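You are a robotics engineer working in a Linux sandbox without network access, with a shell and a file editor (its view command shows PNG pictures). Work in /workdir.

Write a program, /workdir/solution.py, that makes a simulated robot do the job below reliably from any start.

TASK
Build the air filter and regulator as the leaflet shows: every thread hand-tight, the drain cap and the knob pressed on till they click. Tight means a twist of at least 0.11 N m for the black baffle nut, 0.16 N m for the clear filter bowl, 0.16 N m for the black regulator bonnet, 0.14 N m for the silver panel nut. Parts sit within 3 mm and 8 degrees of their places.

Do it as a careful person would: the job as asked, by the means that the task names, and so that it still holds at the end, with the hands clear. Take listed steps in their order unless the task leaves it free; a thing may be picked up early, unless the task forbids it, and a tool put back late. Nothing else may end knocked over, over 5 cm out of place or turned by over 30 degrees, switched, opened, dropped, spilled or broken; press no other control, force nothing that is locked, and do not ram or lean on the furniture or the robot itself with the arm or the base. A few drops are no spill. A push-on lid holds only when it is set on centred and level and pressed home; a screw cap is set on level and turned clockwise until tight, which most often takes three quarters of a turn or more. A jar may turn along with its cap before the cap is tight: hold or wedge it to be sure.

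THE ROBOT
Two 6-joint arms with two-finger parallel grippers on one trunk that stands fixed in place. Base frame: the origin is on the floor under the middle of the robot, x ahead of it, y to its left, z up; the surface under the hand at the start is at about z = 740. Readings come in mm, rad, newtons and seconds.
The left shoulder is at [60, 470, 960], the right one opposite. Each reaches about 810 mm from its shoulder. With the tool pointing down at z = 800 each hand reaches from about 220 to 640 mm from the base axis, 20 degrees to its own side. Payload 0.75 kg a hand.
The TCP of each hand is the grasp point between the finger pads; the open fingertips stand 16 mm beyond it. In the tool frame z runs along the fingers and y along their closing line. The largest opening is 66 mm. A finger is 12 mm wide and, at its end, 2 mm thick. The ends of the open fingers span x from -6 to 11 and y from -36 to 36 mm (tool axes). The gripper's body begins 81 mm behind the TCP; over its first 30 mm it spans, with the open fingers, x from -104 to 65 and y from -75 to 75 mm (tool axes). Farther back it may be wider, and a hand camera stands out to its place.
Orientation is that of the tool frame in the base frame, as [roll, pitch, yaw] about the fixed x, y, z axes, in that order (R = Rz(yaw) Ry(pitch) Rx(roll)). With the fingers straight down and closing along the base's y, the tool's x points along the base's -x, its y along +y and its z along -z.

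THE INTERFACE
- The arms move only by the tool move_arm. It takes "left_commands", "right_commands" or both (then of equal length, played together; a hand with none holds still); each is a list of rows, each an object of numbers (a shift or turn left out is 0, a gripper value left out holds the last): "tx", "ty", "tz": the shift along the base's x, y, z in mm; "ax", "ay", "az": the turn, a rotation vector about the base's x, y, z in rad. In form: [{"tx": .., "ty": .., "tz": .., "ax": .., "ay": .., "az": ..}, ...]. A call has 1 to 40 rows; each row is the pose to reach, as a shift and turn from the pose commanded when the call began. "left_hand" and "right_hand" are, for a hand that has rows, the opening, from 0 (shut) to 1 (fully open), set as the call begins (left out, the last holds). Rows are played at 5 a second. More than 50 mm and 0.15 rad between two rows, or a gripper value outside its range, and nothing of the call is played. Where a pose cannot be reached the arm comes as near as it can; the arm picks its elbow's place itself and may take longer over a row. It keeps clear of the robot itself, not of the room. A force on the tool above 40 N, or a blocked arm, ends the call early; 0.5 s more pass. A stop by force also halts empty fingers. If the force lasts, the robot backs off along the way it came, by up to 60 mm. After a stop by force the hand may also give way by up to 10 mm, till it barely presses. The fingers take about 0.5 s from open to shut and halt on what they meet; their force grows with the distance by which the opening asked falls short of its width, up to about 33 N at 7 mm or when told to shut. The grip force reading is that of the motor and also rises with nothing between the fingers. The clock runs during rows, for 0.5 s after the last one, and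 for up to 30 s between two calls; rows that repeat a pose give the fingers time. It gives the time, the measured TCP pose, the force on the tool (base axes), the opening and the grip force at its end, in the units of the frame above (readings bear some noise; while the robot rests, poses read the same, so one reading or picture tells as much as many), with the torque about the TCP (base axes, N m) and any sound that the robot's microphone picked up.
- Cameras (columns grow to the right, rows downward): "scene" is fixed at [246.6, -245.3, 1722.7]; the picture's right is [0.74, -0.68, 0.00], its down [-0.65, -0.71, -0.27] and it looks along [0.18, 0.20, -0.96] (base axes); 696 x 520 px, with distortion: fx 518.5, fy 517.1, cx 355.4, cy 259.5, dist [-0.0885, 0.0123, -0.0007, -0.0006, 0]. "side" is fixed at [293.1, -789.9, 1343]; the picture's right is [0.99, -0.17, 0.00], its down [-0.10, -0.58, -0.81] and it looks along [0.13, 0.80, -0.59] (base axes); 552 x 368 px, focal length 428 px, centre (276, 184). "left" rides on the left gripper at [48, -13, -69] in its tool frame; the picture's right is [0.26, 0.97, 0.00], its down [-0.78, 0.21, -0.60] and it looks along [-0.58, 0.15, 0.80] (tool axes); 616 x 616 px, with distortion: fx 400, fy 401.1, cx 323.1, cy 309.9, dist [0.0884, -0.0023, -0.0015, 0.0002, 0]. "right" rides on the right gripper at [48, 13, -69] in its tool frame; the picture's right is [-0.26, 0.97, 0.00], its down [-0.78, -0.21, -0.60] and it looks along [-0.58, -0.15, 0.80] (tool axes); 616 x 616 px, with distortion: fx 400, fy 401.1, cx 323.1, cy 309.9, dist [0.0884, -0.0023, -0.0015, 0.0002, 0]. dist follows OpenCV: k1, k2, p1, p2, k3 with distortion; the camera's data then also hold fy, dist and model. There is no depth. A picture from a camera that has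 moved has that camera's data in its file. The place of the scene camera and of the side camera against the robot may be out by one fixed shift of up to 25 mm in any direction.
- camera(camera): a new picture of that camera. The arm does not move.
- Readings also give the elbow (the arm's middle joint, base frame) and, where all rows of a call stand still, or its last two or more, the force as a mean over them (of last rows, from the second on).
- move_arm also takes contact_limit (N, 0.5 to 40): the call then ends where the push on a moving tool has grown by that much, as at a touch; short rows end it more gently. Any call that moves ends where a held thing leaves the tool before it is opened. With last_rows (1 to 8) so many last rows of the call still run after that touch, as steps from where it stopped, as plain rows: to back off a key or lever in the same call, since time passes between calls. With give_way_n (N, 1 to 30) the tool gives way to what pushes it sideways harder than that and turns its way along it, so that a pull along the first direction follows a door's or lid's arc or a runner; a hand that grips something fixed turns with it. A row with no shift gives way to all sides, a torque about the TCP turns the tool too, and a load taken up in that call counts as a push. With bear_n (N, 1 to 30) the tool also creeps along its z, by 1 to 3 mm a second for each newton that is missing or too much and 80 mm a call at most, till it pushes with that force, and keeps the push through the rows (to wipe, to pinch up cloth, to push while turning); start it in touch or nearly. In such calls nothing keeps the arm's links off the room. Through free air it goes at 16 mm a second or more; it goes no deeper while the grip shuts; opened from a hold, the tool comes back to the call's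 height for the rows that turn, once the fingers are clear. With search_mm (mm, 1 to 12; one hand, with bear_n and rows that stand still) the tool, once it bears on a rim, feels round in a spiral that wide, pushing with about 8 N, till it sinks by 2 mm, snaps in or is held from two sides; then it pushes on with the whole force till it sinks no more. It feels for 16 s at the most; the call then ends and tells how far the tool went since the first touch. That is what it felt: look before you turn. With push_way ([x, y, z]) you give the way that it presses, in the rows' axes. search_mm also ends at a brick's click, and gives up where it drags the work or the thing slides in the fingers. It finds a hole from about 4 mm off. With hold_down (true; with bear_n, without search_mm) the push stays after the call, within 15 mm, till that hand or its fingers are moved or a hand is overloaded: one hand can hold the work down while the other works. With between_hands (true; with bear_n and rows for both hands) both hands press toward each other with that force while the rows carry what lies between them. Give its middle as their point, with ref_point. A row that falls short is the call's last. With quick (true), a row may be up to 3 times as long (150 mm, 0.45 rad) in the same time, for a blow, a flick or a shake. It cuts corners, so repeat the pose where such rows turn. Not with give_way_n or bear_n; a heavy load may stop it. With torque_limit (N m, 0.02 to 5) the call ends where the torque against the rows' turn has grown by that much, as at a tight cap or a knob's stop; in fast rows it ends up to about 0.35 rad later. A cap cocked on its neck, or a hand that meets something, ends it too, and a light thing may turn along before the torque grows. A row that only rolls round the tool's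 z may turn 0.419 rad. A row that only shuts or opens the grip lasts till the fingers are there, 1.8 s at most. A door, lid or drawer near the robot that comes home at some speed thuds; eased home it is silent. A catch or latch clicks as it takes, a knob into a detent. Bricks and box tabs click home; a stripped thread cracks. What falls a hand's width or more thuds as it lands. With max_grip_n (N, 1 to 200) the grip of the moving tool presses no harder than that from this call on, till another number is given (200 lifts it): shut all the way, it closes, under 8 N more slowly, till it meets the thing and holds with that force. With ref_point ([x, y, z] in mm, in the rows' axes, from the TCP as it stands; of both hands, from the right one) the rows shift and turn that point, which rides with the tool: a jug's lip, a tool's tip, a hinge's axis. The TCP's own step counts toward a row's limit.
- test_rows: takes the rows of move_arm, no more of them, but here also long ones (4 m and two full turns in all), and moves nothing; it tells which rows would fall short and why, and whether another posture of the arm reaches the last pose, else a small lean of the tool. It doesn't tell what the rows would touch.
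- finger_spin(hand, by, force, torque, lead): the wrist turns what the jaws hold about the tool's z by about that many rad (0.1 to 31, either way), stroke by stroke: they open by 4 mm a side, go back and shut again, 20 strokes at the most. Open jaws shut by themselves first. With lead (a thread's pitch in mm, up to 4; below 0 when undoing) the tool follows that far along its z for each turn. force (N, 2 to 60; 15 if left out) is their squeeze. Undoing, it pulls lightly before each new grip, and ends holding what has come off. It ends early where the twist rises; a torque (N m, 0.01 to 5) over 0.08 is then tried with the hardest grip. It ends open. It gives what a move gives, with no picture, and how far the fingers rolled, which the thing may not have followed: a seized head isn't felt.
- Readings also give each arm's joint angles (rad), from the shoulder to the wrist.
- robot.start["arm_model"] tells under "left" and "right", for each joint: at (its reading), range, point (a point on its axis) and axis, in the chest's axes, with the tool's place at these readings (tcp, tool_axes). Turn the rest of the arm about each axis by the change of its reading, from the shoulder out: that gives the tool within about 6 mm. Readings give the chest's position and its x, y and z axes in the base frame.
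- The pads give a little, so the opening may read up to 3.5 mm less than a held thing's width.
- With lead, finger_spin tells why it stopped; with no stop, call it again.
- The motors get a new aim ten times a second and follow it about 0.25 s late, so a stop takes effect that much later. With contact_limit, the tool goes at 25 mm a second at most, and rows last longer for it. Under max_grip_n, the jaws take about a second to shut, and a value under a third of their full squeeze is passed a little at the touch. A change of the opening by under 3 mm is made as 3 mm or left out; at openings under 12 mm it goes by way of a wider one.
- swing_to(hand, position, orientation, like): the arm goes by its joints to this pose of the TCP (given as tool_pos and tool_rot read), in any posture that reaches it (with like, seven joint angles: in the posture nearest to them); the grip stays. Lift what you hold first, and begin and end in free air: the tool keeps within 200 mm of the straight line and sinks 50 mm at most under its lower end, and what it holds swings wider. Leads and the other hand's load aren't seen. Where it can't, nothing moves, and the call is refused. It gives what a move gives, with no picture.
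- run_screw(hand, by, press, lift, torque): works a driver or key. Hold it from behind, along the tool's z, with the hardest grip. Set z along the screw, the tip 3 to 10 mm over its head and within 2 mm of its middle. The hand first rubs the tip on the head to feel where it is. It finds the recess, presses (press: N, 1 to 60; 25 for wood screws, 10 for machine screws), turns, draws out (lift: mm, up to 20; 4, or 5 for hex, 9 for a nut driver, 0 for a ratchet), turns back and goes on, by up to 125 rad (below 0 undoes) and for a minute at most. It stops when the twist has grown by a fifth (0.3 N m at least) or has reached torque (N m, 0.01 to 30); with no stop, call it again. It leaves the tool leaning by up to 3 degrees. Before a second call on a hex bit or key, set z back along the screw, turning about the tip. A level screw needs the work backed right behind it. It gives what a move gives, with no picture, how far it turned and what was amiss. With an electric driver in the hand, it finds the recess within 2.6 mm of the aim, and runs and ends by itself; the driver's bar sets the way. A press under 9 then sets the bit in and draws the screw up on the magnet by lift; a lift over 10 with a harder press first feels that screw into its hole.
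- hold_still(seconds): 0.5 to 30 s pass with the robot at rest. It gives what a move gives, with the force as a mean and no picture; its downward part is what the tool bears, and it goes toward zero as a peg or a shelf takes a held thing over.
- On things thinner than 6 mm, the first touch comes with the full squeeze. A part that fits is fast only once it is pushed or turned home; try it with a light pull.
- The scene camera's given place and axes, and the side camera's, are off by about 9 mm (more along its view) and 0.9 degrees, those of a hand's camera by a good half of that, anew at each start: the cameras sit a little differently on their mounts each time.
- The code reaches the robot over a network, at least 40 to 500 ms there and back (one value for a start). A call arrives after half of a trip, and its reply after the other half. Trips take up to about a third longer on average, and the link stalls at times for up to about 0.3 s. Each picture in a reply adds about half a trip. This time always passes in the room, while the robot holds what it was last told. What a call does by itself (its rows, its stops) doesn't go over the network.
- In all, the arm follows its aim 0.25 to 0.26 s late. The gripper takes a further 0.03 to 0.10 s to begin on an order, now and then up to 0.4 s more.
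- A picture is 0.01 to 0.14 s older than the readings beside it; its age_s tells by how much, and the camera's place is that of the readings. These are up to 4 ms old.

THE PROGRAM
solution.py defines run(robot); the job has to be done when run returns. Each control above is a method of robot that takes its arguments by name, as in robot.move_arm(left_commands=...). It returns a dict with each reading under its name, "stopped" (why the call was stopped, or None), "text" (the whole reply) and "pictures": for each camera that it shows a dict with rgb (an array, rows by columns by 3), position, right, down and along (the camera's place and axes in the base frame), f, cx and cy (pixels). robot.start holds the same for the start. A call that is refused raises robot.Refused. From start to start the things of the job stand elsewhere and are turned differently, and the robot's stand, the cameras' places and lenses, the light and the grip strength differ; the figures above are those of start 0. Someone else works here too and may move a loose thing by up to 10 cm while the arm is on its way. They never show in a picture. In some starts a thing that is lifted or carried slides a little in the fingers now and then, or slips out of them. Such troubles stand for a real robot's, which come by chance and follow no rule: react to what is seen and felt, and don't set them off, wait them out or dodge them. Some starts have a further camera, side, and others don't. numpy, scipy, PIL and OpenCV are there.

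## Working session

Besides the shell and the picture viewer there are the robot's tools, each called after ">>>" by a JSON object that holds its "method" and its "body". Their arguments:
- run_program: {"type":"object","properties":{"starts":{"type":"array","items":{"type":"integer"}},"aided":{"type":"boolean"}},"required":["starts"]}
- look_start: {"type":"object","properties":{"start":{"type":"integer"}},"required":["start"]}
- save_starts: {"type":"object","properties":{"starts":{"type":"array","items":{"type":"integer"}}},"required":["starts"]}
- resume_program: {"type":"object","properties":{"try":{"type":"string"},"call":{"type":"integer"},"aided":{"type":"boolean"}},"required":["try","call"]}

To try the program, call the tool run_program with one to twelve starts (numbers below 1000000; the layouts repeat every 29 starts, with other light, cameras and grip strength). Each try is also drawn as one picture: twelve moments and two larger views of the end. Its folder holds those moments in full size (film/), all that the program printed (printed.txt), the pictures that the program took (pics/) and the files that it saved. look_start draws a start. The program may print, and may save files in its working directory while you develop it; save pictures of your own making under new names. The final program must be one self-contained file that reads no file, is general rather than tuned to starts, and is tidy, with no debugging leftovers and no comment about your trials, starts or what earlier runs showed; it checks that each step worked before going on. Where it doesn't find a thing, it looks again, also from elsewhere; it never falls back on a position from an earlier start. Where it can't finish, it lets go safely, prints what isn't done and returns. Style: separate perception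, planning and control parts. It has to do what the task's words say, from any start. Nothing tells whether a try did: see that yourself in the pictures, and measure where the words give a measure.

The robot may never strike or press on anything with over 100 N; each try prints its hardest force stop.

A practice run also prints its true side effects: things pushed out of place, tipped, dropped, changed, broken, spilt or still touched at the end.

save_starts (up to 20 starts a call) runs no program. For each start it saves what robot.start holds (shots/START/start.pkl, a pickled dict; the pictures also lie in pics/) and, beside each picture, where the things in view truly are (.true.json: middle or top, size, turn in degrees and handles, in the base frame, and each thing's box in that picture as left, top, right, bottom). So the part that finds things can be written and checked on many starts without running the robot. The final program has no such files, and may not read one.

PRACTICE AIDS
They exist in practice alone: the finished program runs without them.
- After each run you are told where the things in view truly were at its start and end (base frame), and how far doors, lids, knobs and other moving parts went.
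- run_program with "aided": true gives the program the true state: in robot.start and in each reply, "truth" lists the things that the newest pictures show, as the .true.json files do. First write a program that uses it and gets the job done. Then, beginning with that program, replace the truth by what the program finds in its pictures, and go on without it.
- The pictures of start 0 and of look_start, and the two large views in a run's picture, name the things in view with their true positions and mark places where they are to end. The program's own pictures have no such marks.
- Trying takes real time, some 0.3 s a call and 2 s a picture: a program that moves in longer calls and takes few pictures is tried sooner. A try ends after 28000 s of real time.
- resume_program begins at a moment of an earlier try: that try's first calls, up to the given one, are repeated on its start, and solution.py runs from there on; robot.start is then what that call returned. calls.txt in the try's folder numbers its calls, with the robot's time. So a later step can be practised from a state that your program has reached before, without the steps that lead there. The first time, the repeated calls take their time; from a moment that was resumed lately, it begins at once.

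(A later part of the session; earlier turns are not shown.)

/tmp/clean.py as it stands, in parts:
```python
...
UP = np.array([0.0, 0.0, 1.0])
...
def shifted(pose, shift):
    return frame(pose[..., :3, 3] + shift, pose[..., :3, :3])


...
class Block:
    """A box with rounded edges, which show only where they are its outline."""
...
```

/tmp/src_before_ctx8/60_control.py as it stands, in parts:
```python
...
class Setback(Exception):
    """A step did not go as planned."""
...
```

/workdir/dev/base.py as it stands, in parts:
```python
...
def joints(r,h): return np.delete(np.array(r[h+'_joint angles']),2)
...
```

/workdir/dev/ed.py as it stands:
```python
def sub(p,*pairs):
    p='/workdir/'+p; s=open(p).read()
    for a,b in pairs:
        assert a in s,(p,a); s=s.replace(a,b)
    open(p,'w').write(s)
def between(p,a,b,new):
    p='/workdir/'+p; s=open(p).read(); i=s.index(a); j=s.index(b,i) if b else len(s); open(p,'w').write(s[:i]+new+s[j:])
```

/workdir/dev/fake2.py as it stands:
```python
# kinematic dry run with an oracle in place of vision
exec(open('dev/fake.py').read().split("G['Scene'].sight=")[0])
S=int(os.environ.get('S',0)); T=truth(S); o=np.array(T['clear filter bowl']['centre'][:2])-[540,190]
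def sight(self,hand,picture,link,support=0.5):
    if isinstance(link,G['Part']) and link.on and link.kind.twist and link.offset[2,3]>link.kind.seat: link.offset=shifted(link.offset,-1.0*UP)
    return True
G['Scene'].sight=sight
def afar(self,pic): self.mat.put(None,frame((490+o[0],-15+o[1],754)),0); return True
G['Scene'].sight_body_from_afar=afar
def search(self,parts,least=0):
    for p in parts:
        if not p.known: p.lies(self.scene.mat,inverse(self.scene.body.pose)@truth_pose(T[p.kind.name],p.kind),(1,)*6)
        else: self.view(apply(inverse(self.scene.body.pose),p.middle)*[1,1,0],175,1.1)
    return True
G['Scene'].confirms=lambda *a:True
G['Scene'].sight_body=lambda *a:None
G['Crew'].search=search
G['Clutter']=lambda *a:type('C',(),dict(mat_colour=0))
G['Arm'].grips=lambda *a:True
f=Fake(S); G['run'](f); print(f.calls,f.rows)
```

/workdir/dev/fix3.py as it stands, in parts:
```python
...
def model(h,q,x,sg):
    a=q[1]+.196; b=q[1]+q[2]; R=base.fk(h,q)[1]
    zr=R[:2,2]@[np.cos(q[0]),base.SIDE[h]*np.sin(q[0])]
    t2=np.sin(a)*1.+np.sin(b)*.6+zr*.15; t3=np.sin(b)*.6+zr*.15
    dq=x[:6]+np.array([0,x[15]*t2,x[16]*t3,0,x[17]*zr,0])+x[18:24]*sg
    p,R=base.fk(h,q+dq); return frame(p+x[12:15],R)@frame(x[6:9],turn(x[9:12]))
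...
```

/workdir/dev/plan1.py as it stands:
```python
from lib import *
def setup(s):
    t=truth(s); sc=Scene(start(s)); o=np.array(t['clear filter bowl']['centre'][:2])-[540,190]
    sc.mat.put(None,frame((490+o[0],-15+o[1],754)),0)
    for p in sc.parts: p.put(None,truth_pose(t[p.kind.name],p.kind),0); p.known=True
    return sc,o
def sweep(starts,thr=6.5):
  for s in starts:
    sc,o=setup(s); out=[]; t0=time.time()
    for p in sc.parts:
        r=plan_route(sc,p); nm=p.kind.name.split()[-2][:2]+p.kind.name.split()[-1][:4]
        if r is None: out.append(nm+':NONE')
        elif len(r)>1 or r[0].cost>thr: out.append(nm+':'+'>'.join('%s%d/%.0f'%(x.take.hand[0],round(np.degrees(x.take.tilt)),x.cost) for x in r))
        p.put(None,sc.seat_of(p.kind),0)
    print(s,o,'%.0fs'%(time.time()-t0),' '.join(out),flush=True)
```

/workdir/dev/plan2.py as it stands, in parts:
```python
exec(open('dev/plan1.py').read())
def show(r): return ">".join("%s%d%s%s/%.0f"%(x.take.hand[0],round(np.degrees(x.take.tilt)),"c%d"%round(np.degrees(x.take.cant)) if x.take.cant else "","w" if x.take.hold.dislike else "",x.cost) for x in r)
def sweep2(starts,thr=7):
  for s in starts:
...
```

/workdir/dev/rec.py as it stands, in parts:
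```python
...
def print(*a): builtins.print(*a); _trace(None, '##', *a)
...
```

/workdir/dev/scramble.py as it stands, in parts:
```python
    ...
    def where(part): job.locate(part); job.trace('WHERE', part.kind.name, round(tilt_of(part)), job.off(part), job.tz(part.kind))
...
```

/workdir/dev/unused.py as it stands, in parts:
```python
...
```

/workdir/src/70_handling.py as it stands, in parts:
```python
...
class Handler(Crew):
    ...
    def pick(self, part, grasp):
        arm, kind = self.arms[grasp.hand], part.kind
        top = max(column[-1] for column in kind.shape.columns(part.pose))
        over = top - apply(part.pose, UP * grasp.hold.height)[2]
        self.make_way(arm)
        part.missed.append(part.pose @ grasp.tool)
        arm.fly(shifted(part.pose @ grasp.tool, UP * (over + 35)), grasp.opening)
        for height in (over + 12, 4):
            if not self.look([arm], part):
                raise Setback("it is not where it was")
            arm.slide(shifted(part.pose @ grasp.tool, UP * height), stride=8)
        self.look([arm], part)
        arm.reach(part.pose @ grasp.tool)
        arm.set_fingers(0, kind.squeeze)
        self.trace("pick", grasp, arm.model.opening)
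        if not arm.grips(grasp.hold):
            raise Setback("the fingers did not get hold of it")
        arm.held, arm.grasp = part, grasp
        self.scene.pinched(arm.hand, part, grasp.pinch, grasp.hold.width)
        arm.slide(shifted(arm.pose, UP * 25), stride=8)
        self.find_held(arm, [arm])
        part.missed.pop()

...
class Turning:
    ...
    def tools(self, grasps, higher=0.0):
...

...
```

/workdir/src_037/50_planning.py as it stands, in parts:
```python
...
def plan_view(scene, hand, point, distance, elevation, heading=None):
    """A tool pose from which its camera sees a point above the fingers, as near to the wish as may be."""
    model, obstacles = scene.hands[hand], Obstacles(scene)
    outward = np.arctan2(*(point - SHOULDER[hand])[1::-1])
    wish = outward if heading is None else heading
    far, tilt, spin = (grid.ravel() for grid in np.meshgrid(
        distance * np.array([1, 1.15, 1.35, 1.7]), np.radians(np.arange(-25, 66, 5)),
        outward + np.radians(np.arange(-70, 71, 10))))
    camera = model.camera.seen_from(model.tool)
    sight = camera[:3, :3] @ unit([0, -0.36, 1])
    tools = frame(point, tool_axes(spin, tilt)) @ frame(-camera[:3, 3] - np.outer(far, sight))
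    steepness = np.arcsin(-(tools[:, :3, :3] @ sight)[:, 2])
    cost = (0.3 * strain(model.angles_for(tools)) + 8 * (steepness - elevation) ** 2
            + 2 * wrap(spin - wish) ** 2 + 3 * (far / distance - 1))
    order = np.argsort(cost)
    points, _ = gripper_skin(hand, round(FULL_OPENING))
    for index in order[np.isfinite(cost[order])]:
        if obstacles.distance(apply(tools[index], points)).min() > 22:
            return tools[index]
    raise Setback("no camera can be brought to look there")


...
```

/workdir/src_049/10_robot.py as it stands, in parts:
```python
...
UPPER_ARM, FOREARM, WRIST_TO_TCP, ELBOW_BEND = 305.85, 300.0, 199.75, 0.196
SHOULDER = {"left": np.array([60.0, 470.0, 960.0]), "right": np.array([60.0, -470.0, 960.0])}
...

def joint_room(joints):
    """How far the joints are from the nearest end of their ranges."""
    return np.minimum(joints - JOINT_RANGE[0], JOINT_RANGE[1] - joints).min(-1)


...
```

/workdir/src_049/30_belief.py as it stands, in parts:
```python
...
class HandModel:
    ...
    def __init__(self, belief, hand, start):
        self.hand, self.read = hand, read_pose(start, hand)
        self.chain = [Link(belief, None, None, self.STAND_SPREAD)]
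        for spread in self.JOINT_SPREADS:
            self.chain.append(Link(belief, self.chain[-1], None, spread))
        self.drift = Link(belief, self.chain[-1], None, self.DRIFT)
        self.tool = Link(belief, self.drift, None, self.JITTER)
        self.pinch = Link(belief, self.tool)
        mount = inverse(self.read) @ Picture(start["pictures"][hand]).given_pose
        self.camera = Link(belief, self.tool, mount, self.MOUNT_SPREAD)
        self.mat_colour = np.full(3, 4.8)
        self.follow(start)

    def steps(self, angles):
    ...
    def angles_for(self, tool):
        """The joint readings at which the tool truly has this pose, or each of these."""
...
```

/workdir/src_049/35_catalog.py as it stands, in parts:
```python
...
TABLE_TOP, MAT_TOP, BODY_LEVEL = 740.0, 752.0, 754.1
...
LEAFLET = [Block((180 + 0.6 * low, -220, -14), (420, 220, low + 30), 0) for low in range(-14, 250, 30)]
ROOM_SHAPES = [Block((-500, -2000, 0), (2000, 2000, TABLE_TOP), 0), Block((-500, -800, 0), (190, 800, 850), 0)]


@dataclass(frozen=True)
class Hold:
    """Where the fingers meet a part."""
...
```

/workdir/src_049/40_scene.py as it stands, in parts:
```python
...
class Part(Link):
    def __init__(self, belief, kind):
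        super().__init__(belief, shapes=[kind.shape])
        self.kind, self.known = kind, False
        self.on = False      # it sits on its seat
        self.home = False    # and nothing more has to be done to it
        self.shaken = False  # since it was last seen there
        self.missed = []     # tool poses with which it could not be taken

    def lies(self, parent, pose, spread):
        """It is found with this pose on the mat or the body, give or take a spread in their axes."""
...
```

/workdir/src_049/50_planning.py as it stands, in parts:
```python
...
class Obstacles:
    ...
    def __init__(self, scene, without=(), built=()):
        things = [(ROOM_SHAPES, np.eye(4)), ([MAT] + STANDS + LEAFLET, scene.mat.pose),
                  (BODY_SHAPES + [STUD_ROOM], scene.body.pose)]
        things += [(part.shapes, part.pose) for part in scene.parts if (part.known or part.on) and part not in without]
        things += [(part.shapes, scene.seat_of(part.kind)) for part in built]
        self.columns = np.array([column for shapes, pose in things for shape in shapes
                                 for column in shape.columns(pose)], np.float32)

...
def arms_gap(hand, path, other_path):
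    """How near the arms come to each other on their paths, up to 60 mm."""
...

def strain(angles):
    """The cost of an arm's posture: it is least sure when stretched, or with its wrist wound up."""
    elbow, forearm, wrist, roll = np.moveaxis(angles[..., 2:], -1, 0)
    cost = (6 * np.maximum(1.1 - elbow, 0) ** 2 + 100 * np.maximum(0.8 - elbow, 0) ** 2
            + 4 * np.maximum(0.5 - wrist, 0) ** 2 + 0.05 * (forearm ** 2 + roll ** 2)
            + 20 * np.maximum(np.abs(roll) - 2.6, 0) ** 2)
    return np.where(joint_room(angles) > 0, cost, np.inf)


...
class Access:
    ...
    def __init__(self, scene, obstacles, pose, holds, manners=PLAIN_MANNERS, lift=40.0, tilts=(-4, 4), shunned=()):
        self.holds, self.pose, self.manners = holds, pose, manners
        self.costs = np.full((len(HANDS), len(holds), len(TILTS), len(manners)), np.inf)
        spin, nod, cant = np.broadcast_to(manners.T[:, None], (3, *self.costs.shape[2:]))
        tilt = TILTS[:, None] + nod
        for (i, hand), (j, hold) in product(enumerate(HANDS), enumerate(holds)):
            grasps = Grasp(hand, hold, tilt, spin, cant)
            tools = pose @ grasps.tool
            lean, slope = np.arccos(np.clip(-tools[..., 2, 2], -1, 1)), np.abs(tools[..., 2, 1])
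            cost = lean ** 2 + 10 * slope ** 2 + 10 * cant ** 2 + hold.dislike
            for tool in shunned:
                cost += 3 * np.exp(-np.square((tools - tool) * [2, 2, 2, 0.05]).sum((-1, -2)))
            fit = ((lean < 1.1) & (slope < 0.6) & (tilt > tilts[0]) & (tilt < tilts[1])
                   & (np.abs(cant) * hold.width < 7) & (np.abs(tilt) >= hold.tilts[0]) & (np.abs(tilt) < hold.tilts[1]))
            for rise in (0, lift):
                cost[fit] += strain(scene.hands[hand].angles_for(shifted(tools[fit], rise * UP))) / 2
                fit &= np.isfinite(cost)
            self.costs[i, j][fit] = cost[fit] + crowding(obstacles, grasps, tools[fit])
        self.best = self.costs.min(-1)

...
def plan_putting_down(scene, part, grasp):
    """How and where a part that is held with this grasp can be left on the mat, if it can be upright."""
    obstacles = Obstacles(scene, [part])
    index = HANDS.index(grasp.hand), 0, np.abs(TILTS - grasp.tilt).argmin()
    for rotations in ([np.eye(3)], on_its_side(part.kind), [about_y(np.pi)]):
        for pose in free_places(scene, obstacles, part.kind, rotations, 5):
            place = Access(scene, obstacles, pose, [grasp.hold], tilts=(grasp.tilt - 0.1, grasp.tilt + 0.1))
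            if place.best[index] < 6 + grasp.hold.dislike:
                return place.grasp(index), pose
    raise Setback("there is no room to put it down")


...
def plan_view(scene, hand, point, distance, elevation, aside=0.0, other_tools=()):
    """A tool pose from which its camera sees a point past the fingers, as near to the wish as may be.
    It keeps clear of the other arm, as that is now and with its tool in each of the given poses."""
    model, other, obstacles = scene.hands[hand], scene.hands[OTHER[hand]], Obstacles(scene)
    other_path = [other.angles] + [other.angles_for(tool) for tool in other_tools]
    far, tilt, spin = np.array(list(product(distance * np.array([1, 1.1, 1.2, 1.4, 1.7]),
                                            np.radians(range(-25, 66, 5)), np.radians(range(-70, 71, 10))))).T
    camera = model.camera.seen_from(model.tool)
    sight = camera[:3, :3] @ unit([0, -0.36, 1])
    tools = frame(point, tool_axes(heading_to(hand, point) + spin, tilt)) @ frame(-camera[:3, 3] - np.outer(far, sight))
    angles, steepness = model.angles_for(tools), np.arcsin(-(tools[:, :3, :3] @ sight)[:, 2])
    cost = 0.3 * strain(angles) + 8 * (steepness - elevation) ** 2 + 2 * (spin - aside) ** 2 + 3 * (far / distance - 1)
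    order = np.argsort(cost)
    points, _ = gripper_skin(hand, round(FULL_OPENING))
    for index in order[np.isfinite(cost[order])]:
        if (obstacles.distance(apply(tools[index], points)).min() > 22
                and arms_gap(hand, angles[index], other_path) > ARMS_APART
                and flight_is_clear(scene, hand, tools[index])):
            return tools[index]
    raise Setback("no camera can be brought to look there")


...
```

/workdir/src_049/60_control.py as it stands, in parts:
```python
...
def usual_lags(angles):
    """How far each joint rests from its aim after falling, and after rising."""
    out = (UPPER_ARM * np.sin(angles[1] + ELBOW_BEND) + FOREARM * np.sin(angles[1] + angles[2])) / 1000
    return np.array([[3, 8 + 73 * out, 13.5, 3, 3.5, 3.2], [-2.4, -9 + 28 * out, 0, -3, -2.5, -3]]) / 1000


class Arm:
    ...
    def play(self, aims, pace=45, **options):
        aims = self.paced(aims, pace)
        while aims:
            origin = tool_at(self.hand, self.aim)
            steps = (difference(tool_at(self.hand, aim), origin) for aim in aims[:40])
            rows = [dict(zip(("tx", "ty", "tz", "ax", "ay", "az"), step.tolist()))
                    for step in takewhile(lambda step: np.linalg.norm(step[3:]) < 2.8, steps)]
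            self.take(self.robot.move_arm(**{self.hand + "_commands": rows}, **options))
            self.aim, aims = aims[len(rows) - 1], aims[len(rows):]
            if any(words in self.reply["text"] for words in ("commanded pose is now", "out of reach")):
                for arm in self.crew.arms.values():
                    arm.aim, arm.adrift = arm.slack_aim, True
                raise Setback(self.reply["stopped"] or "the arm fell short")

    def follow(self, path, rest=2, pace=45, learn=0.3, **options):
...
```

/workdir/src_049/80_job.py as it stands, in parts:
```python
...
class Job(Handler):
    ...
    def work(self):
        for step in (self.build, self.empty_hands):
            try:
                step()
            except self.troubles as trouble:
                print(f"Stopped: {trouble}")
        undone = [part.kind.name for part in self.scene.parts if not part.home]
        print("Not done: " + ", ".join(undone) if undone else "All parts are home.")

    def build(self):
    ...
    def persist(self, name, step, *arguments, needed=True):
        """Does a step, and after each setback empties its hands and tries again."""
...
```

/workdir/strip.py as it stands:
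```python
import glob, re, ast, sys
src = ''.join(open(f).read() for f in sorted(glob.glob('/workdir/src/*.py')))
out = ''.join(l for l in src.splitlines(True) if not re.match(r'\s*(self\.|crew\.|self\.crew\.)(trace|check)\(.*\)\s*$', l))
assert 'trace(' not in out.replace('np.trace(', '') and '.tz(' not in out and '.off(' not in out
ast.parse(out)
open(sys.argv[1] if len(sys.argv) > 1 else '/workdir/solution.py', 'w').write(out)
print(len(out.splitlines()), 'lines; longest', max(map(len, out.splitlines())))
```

```bash
cd /workdir && cat > /tmp/edit.py <<'EOF'
exec(open('dev/ed.py').read())
sub('src/10_robot.py',('''def joint_room(joints):''','''def wrist_place(joints):
    """How far the wrist is out from the shoulder, and how far above it."""
    leans = np.stack([joints[..., 1] + ELBOW_BEND, joints[..., 1] + joints[..., 2]], -1)
    return np.sin(leans) @ [UPPER_ARM, FOREARM], np.cos(leans) @ [UPPER_ARM, FOREARM]


def joint_room(joints):'''))
sub('src/35_catalog.py',('''ROOM_SHAPES = [Block((-500, -2000, 0), (2000, 2000, TABLE_TOP), 0), Block((-500, -800, 0), (190, 800, 850), 0)]
''','''TABLE = Block((-500, -2000, 0), (2000, 2000, TABLE_TOP), 0)
TRUNK = Block((-500, -800, 0), (190, 800, 850), 0)
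'''))
sub('src/30_belief.py',('''        self.mat_colour = np.full(3, 4.8)
''','''        self.mat_colour = np.full(3, 4.8)
        self.stops = []  # postures in which the arm could not go on
'''))
sub('src/40_scene.py',('''        self.missed = []     # tool poses with which it could not be taken
''','''        self.missed = []     # tool poses with which it could not be taken
        self.source = None   # the pose from which it was last taken
'''))
sub('src/50_planning.py',('(ROOM_SHAPES, np.eye(4))','([TABLE, TRUNK], np.eye(4))'),
('''                cost[fit] += strain(scene.hands[hand].angles_for(shifted(tools[fit], rise * UP))) / 2
''','''                cost[fit] += strain(scene.hands[hand], shifted(tools[fit], rise * UP)) / 2
'''),
('''    angles, steepness = model.angles_for(tools), np.arcsin(-(tools[:, :3, :3] @ sight)[:, 2])
    cost = 0.3 * strain(angles) + 8 * (steepness - elevation) ** 2 + 2 * (spin - aside) ** 2 + 3 * (far / distance - 1)
''','''    steepness = np.arcsin(-(tools[:, :3, :3] @ sight)[:, 2])
    cost = (0.3 * strain(model, tools) + 8 * (steepness - elevation) ** 2 + 2 * (spin - aside) ** 2
            + 3 * (far / distance - 1))
'''),
('arms_gap(hand, angles[index], other_path)','arms_gap(hand, model.angles_for(tools[index]), other_path)'),
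('''    """How and where a part that is held with this grasp can be left on the mat, if it can be upright."""
''','''    """How and where to leave a part that is held with this grasp: at best upright on the mat, at worst as it was."""
'''),
('''    raise Setback("there is no room to put it down")
''','''    return grasp, part.source
'''))
between('src/50_planning.py','def strain(angles):','@dataclass\nclass Grasp','''def strain(model, tools):
    """The cost of the postures that give a tool these poses. An arm is least sure when stretched or with its wrist
    wound up, and is to keep away from the trunk and from where it was stopped before."""
    angles = model.angles_for(tools)
    waist, _, elbow, forearm, wrist, roll = np.moveaxis(angles, -1, 0)
    (out, up), (ahead, _, above) = wrist_place(angles), SHOULDER[model.hand] - TRUNK.high
    off_trunk = np.hypot(np.maximum(ahead + out * np.cos(waist), 0), np.maximum(above + up, 0))
    cost = (6 * np.maximum(1.1 - elbow, 0) ** 2 + 100 * np.maximum(0.8 - elbow, 0) ** 2
            + 4 * np.maximum(0.5 - wrist, 0) ** 2 + 0.05 * (forearm ** 2 + roll ** 2)
            + 20 * np.maximum(np.abs(roll) - 2.6, 0) ** 2 + np.maximum(4 - off_trunk / 20, 0) ** 2
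            + sum(4 * np.exp(-10 * np.square(angles - stop).sum(-1)) for stop in model.stops))
    return np.where((joint_room(angles) > 0) & (off_trunk > 40), cost, np.inf)


''')
sub('src/60_control.py',('''    out = (UPPER_ARM * np.sin(angles[1] + ELBOW_BEND) + FOREARM * np.sin(angles[1] + angles[2])) / 1000
''','''    out = wrist_place(angles)[0] / 1000
'''),
('''                raise Setback(self.reply["stopped"] or "the arm fell short")
''','''                if "left the tool" not in self.reply["text"]:
                    self.model.stops.append(self.model.angles)
                raise Setback(self.reply["stopped"] or "the arm fell short")
'''))
sub('src/70_handling.py',('''        arm.held, arm.grasp = part, grasp
''','''        arm.held, arm.grasp, part.source = part, grasp, part.pose
'''))
sub('src/80_job.py',('''        for step in (self.build, self.empty_hands):
            try:
                step()
            except self.troubles as trouble:
                print(f"Stopped: {trouble}")
''','''        try:
            self.build()
        except Setback as setback:
            print(f"Stopped: {setback}")
        self.persist("letting go", self.empty_hands, needed=False)
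'''))
EOF
cat dev/ed.py; python3 - < /tmp/edit.py; diff -r src_049 src; cat /tmp/sweep_old_*.txt
```

```text
def sub(p,*pairs):
    p='/workdir/'+p; s=open(p).read()
    for a,b in pairs:
        assert a in s,(p,a); s=s.replace(a,b)
    open(p,'w').write(s)
def between(p,a,b,new):
    p='/workdir/'+p; s=open(p).read(); i=s.index(a); j=s.index(b,i) if b else len(s); open(p,'w').write(s[:i]+new+s[j:])
diff -r src_049/10_robot.py src/10_robot.py
50a51,56
> def wrist_place(joints):
>     """How far the wrist is out from the shoulder, and how far above it."""
>     leans = np.stack([joints[..., 1] + ELBOW_BEND, joints[..., 1] + joints[..., 2]], -1)
>     return np.sin(leans) @ [UPPER_ARM, FOREARM], np.cos(leans) @ [UPPER_ARM, FOREARM]
> 
> 
diff -r src_049/30_belief.py src/30_belief.py
126a127
>         self.stops = []  # postures in which the arm could not go on
diff -r src_049/35_catalog.py src/35_catalog.py
33c33,34
< ROOM_SHAPES = [Block((-500, -2000, 0), (2000, 2000, TABLE_TOP), 0), Block((-500, -800, 0), (190, 800, 850), 0)]
---
> TABLE = Block((-500, -2000, 0), (2000, 2000, TABLE_TOP), 0)
> TRUNK = Block((-500, -800, 0), (190, 800, 850), 0)
diff -r src_049/40_scene.py src/40_scene.py
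14a15
>         self.source = None   # the pose from which it was last taken
diff -r src_049/50_planning.py src/50_planning.py
18c18
<         things = [(ROOM_SHAPES, np.eye(4)), ([MAT] + STANDS + LEAFLET, scene.mat.pose),
---
>         things = [([TABLE, TRUNK], np.eye(4)), ([MAT] + STANDS + LEAFLET, scene.mat.pose),
80,82c80,86
< def strain(angles):
<     """The cost of an arm's posture: it is least sure when stretched, or with its wrist wound up."""
<     elbow, forearm, wrist, roll = np.moveaxis(angles[..., 2:], -1, 0)
---
> def strain(model, tools):
>     """The cost of the postures that give a tool these poses. An arm is least sure when stretched or with its wrist
>     wound up, and is to keep away from the trunk and from where it was stopped before."""
>     angles = model.angles_for(tools)
>     waist, _, elbow, forearm, wrist, roll = np.moveaxis(angles, -1, 0)
>     (out, up), (ahead, _, above) = wrist_place(angles), SHOULDER[model.hand] - TRUNK.high
>     off_trunk = np.hypot(np.maximum(ahead + out * np.cos(waist), 0), np.maximum(above + up, 0))
85,86c89,91
<             + 20 * np.maximum(np.abs(roll) - 2.6, 0) ** 2)
<     return np.where(joint_room(angles) > 0, cost, np.inf)
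---
>             + 20 * np.maximum(np.abs(roll) - 2.6, 0) ** 2 + np.maximum(4 - off_trunk / 20, 0) ** 2
>             + sum(4 * np.exp(-10 * np.square(angles - stop).sum(-1)) for stop in model.stops))
>     return np.where((joint_room(angles) > 0) & (off_trunk > 40), cost, np.inf)
135c140
<                 cost[fit] += strain(scene.hands[hand].angles_for(shifted(tools[fit], rise * UP))) / 2
---
>                 cost[fit] += strain(scene.hands[hand], shifted(tools[fit], rise * UP)) / 2
253c258
<     """How and where a part that is held with this grasp can be left on the mat, if it can be upright."""
---
>     """How and where to leave a part that is held with this grasp: at best upright on the mat, at worst as it was."""
261c266
<     raise Setback("there is no room to put it down")
---
>     return grasp, part.source
333,334c338,340
<     angles, steepness = model.angles_for(tools), np.arcsin(-(tools[:, :3, :3] @ sight)[:, 2])
<     cost = 0.3 * strain(angles) + 8 * (steepness - elevation) ** 2 + 2 * (spin - aside) ** 2 + 3 * (far / distance - 1)
---
>     steepness = np.arcsin(-(tools[:, :3, :3] @ sight)[:, 2])
>     cost = (0.3 * strain(model, tools) + 8 * (steepness - elevation) ** 2 + 2 * (spin - aside) ** 2
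>             + 3 * (far / distance - 1))
339c345
<                 and arms_gap(hand, angles[index], other_path) > ARMS_APART
---
>                 and arms_gap(hand, model.angles_for(tools[index]), other_path) > ARMS_APART
diff -r src_049/60_control.py src/60_control.py
9c9
<     out = (UPPER_ARM * np.sin(angles[1] + ELBOW_BEND) + FOREARM * np.sin(angles[1] + angles[2])) / 1000
---
>     out = wrist_place(angles)[0] / 1000
79a80,81
>                 if "left the tool" not in self.reply["text"]:
>                     self.model.stops.append(self.model.angles)
diff -r src_049/70_handling.py src/70_handling.py
27c27
<         arm.held, arm.grasp = part, grasp
---
>         arm.held, arm.grasp, part.source = part, grasp, part.pose
diff -r src_049/80_job.py src/80_job.py
16,20c16,20
<         for step in (self.build, self.empty_hands):
<             try:
<                 step()
<             except self.troubles as trouble:
<                 print(f"Stopped: {trouble}")
---
>         try:
>             self.build()
>         except Setback as setback:
>             print(f"Stopped: {setback}")
>         self.persist("letting go", self.empty_hands, needed=False)
0 [  0. -50.] 7+12s 
1 [ 0. 50.] 6+11s 
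3 [   0. -100.] 6+12s 
```

```bash
cd /workdir && sleep 420; cat /tmp/sweep_old_*.txt | sort -n; pgrep -fc "python3 -$"
```

```text
0 [  0. -50.] 7+12s 
1 [ 0. 50.] 6+11s 
2 [ 0. 50.] 16+12s [vaspri:r62w/7]
3 [   0. -100.] 6+12s 
4 [-50.   0.] 6+12s 
5 [50.  0.] 45+12s [panut:r-40c-24w/23]
6 [50. 50.] 5+22s rebonn:r100/2>l45/3
7 [0. 0.] 6+25s rebonn:r90/2>r45/3
8 [   0. -100.] 8+15s brpopp:r60/6>r0/2
9 [0. 0.] 11+18s [maspri:r-38w/6] spbutt:r-140/4>r45/3
10 [  50. -100.] 9+22s [bldiap:r-32/6] rebonn:r90/2>r40/3
11 [0. 0.] 30+11s [panut:r-30/8]
12 [0. 0.] 6+12s 
13 [0. 0.] 5+14s maspri:r60/5>r15/2
14 [ 0. 50.] 7+11s 
15 [0. 0.] 7+18s brpopp:r60/5>r15/2 rebonn:r60/4>r20/2
16 [  50. -100.] 8+21s [bldiap:r-30c-24w/13] rebonn:r115/2>r40/3
17 [50.  0.] 6+10s 
18 [  0. -50.] 7+11s 
19 [0. 0.] 17+12s [rebonn:l118w/11]
20 [  0. -50.] 5+16s brpopp:r95/2>r50/4 bldiap:l30/3>r5/2
21 [50.  0.] 6+10s 
22 [  0. -50.] 9+12s [banut:r60c12/6]
23 [  0. -50.] 9+11s [banut:r45/7]
24 [  0. -50.] 15+51s panut:r12c12w/11>r10/2
25 [50.  0.] 9+40s panut:r40w/13>r25/2
26 [  0. -50.] 19+12s [panut:r55/5]
27 [50.  0.] 6+10s maspri:NONE
28 [ 0. 50.] 9+39s panut:l55w/12>l45/3
0
```

```bash
cd /workdir && for k in 0 1; do (echo "exec(open('dev/plan2.py').read()); sweep2(range($k,29,2))" | OMP_NUM_THREADS=1 python3 - > /tmp/sweep_new_$k.txt 2>&1 &) ; done; sleep 470; cat /tmp/sweep_new_*.txt | sort -n; pgrep -fc "python3 -$"
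```

```text
0 [  0. -50.] 7+11s 
1 [ 0. 50.] 6+10s 
2 [ 0. 50.] 16+11s [vaspri:r62w/7]
3 [   0. -100.] 6+11s 
4 [-50.   0.] 6+11s 
5 [50.  0.] 44+12s [panut:r-40c-24w/23]
6 [50. 50.] 5+22s rebonn:r100/2>l45/3
7 [0. 0.] 5+24s rebonn:r90/2>r45/3
8 [   0. -100.] 7+13s brpopp:r60/7>r0/2
9 [0. 0.] 11+19s [maspri:r-38w/6] spbutt:r-140/4>r45/3
10 [  50. -100.] 9+23s [bldiap:r-32/6] rebonn:r90/2>r40/3
11 [0. 0.] 29+12s [panut:r-30/8]
12 [0. 0.] 6+12s 
13 [0. 0.] 5+12s 
14 [ 0. 50.] 7+12s 
15 [0. 0.] 6+17s brpopp:r-50/6>r15/2 rebonn:r60/4>r20/2
16 [  50. -100.] 7+19s [bldiap:r-30c-24w/13] rebonn:r115/2>r40/3
17 [50.  0.] 6+10s 
18 [  0. -50.] 7+12s 
19 [0. 0.] 17+12s [rebonn:l118w/11]
20 [  0. -50.] 5+17s brpopp:r95/2>r50/4 bldiap:l30/3>r5/2
21 [50.  0.] 6+10s 
22 [  0. -50.] 10+11s [banut:r60c12/6]
23 [  0. -50.] 9+10s [banut:r45/7]
24 [  0. -50.] 14+49s panut:r12c12w/11>r10/2
25 [50.  0.] 8+39s panut:r40w/13>r25/2
26 [  0. -50.] 18+12s [panut:r55/5]
27 [50.  0.] 6+10s maspri:NONE
28 [ 0. 50.] 9+37s panut:l55w/12>l45/3
0
```

```bash
cd /workdir && python3 - < strip.py && python3 - /tmp/clean.py < strip.py && python3 - < dev/unused.py; S=22 timeout 500 python3 - < dev/fake2.py 2>&1 | tail -8; cp -r src src_052
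```

```text
2594 lines; longest 120
2594 lines; longest 120
unused local outline {'eye'}
never read {'_'}
The black baffle nut is down and turns no farther, but its twist could not be felt.
The black regulator bonnet is down and turns no farther, but its twist could not be felt.
The clear filter bowl is down and turns no farther, but its twist could not be felt.
The silver panel nut is down and turns no farther, but its twist could not be felt.
All parts are home.
898 5976
```

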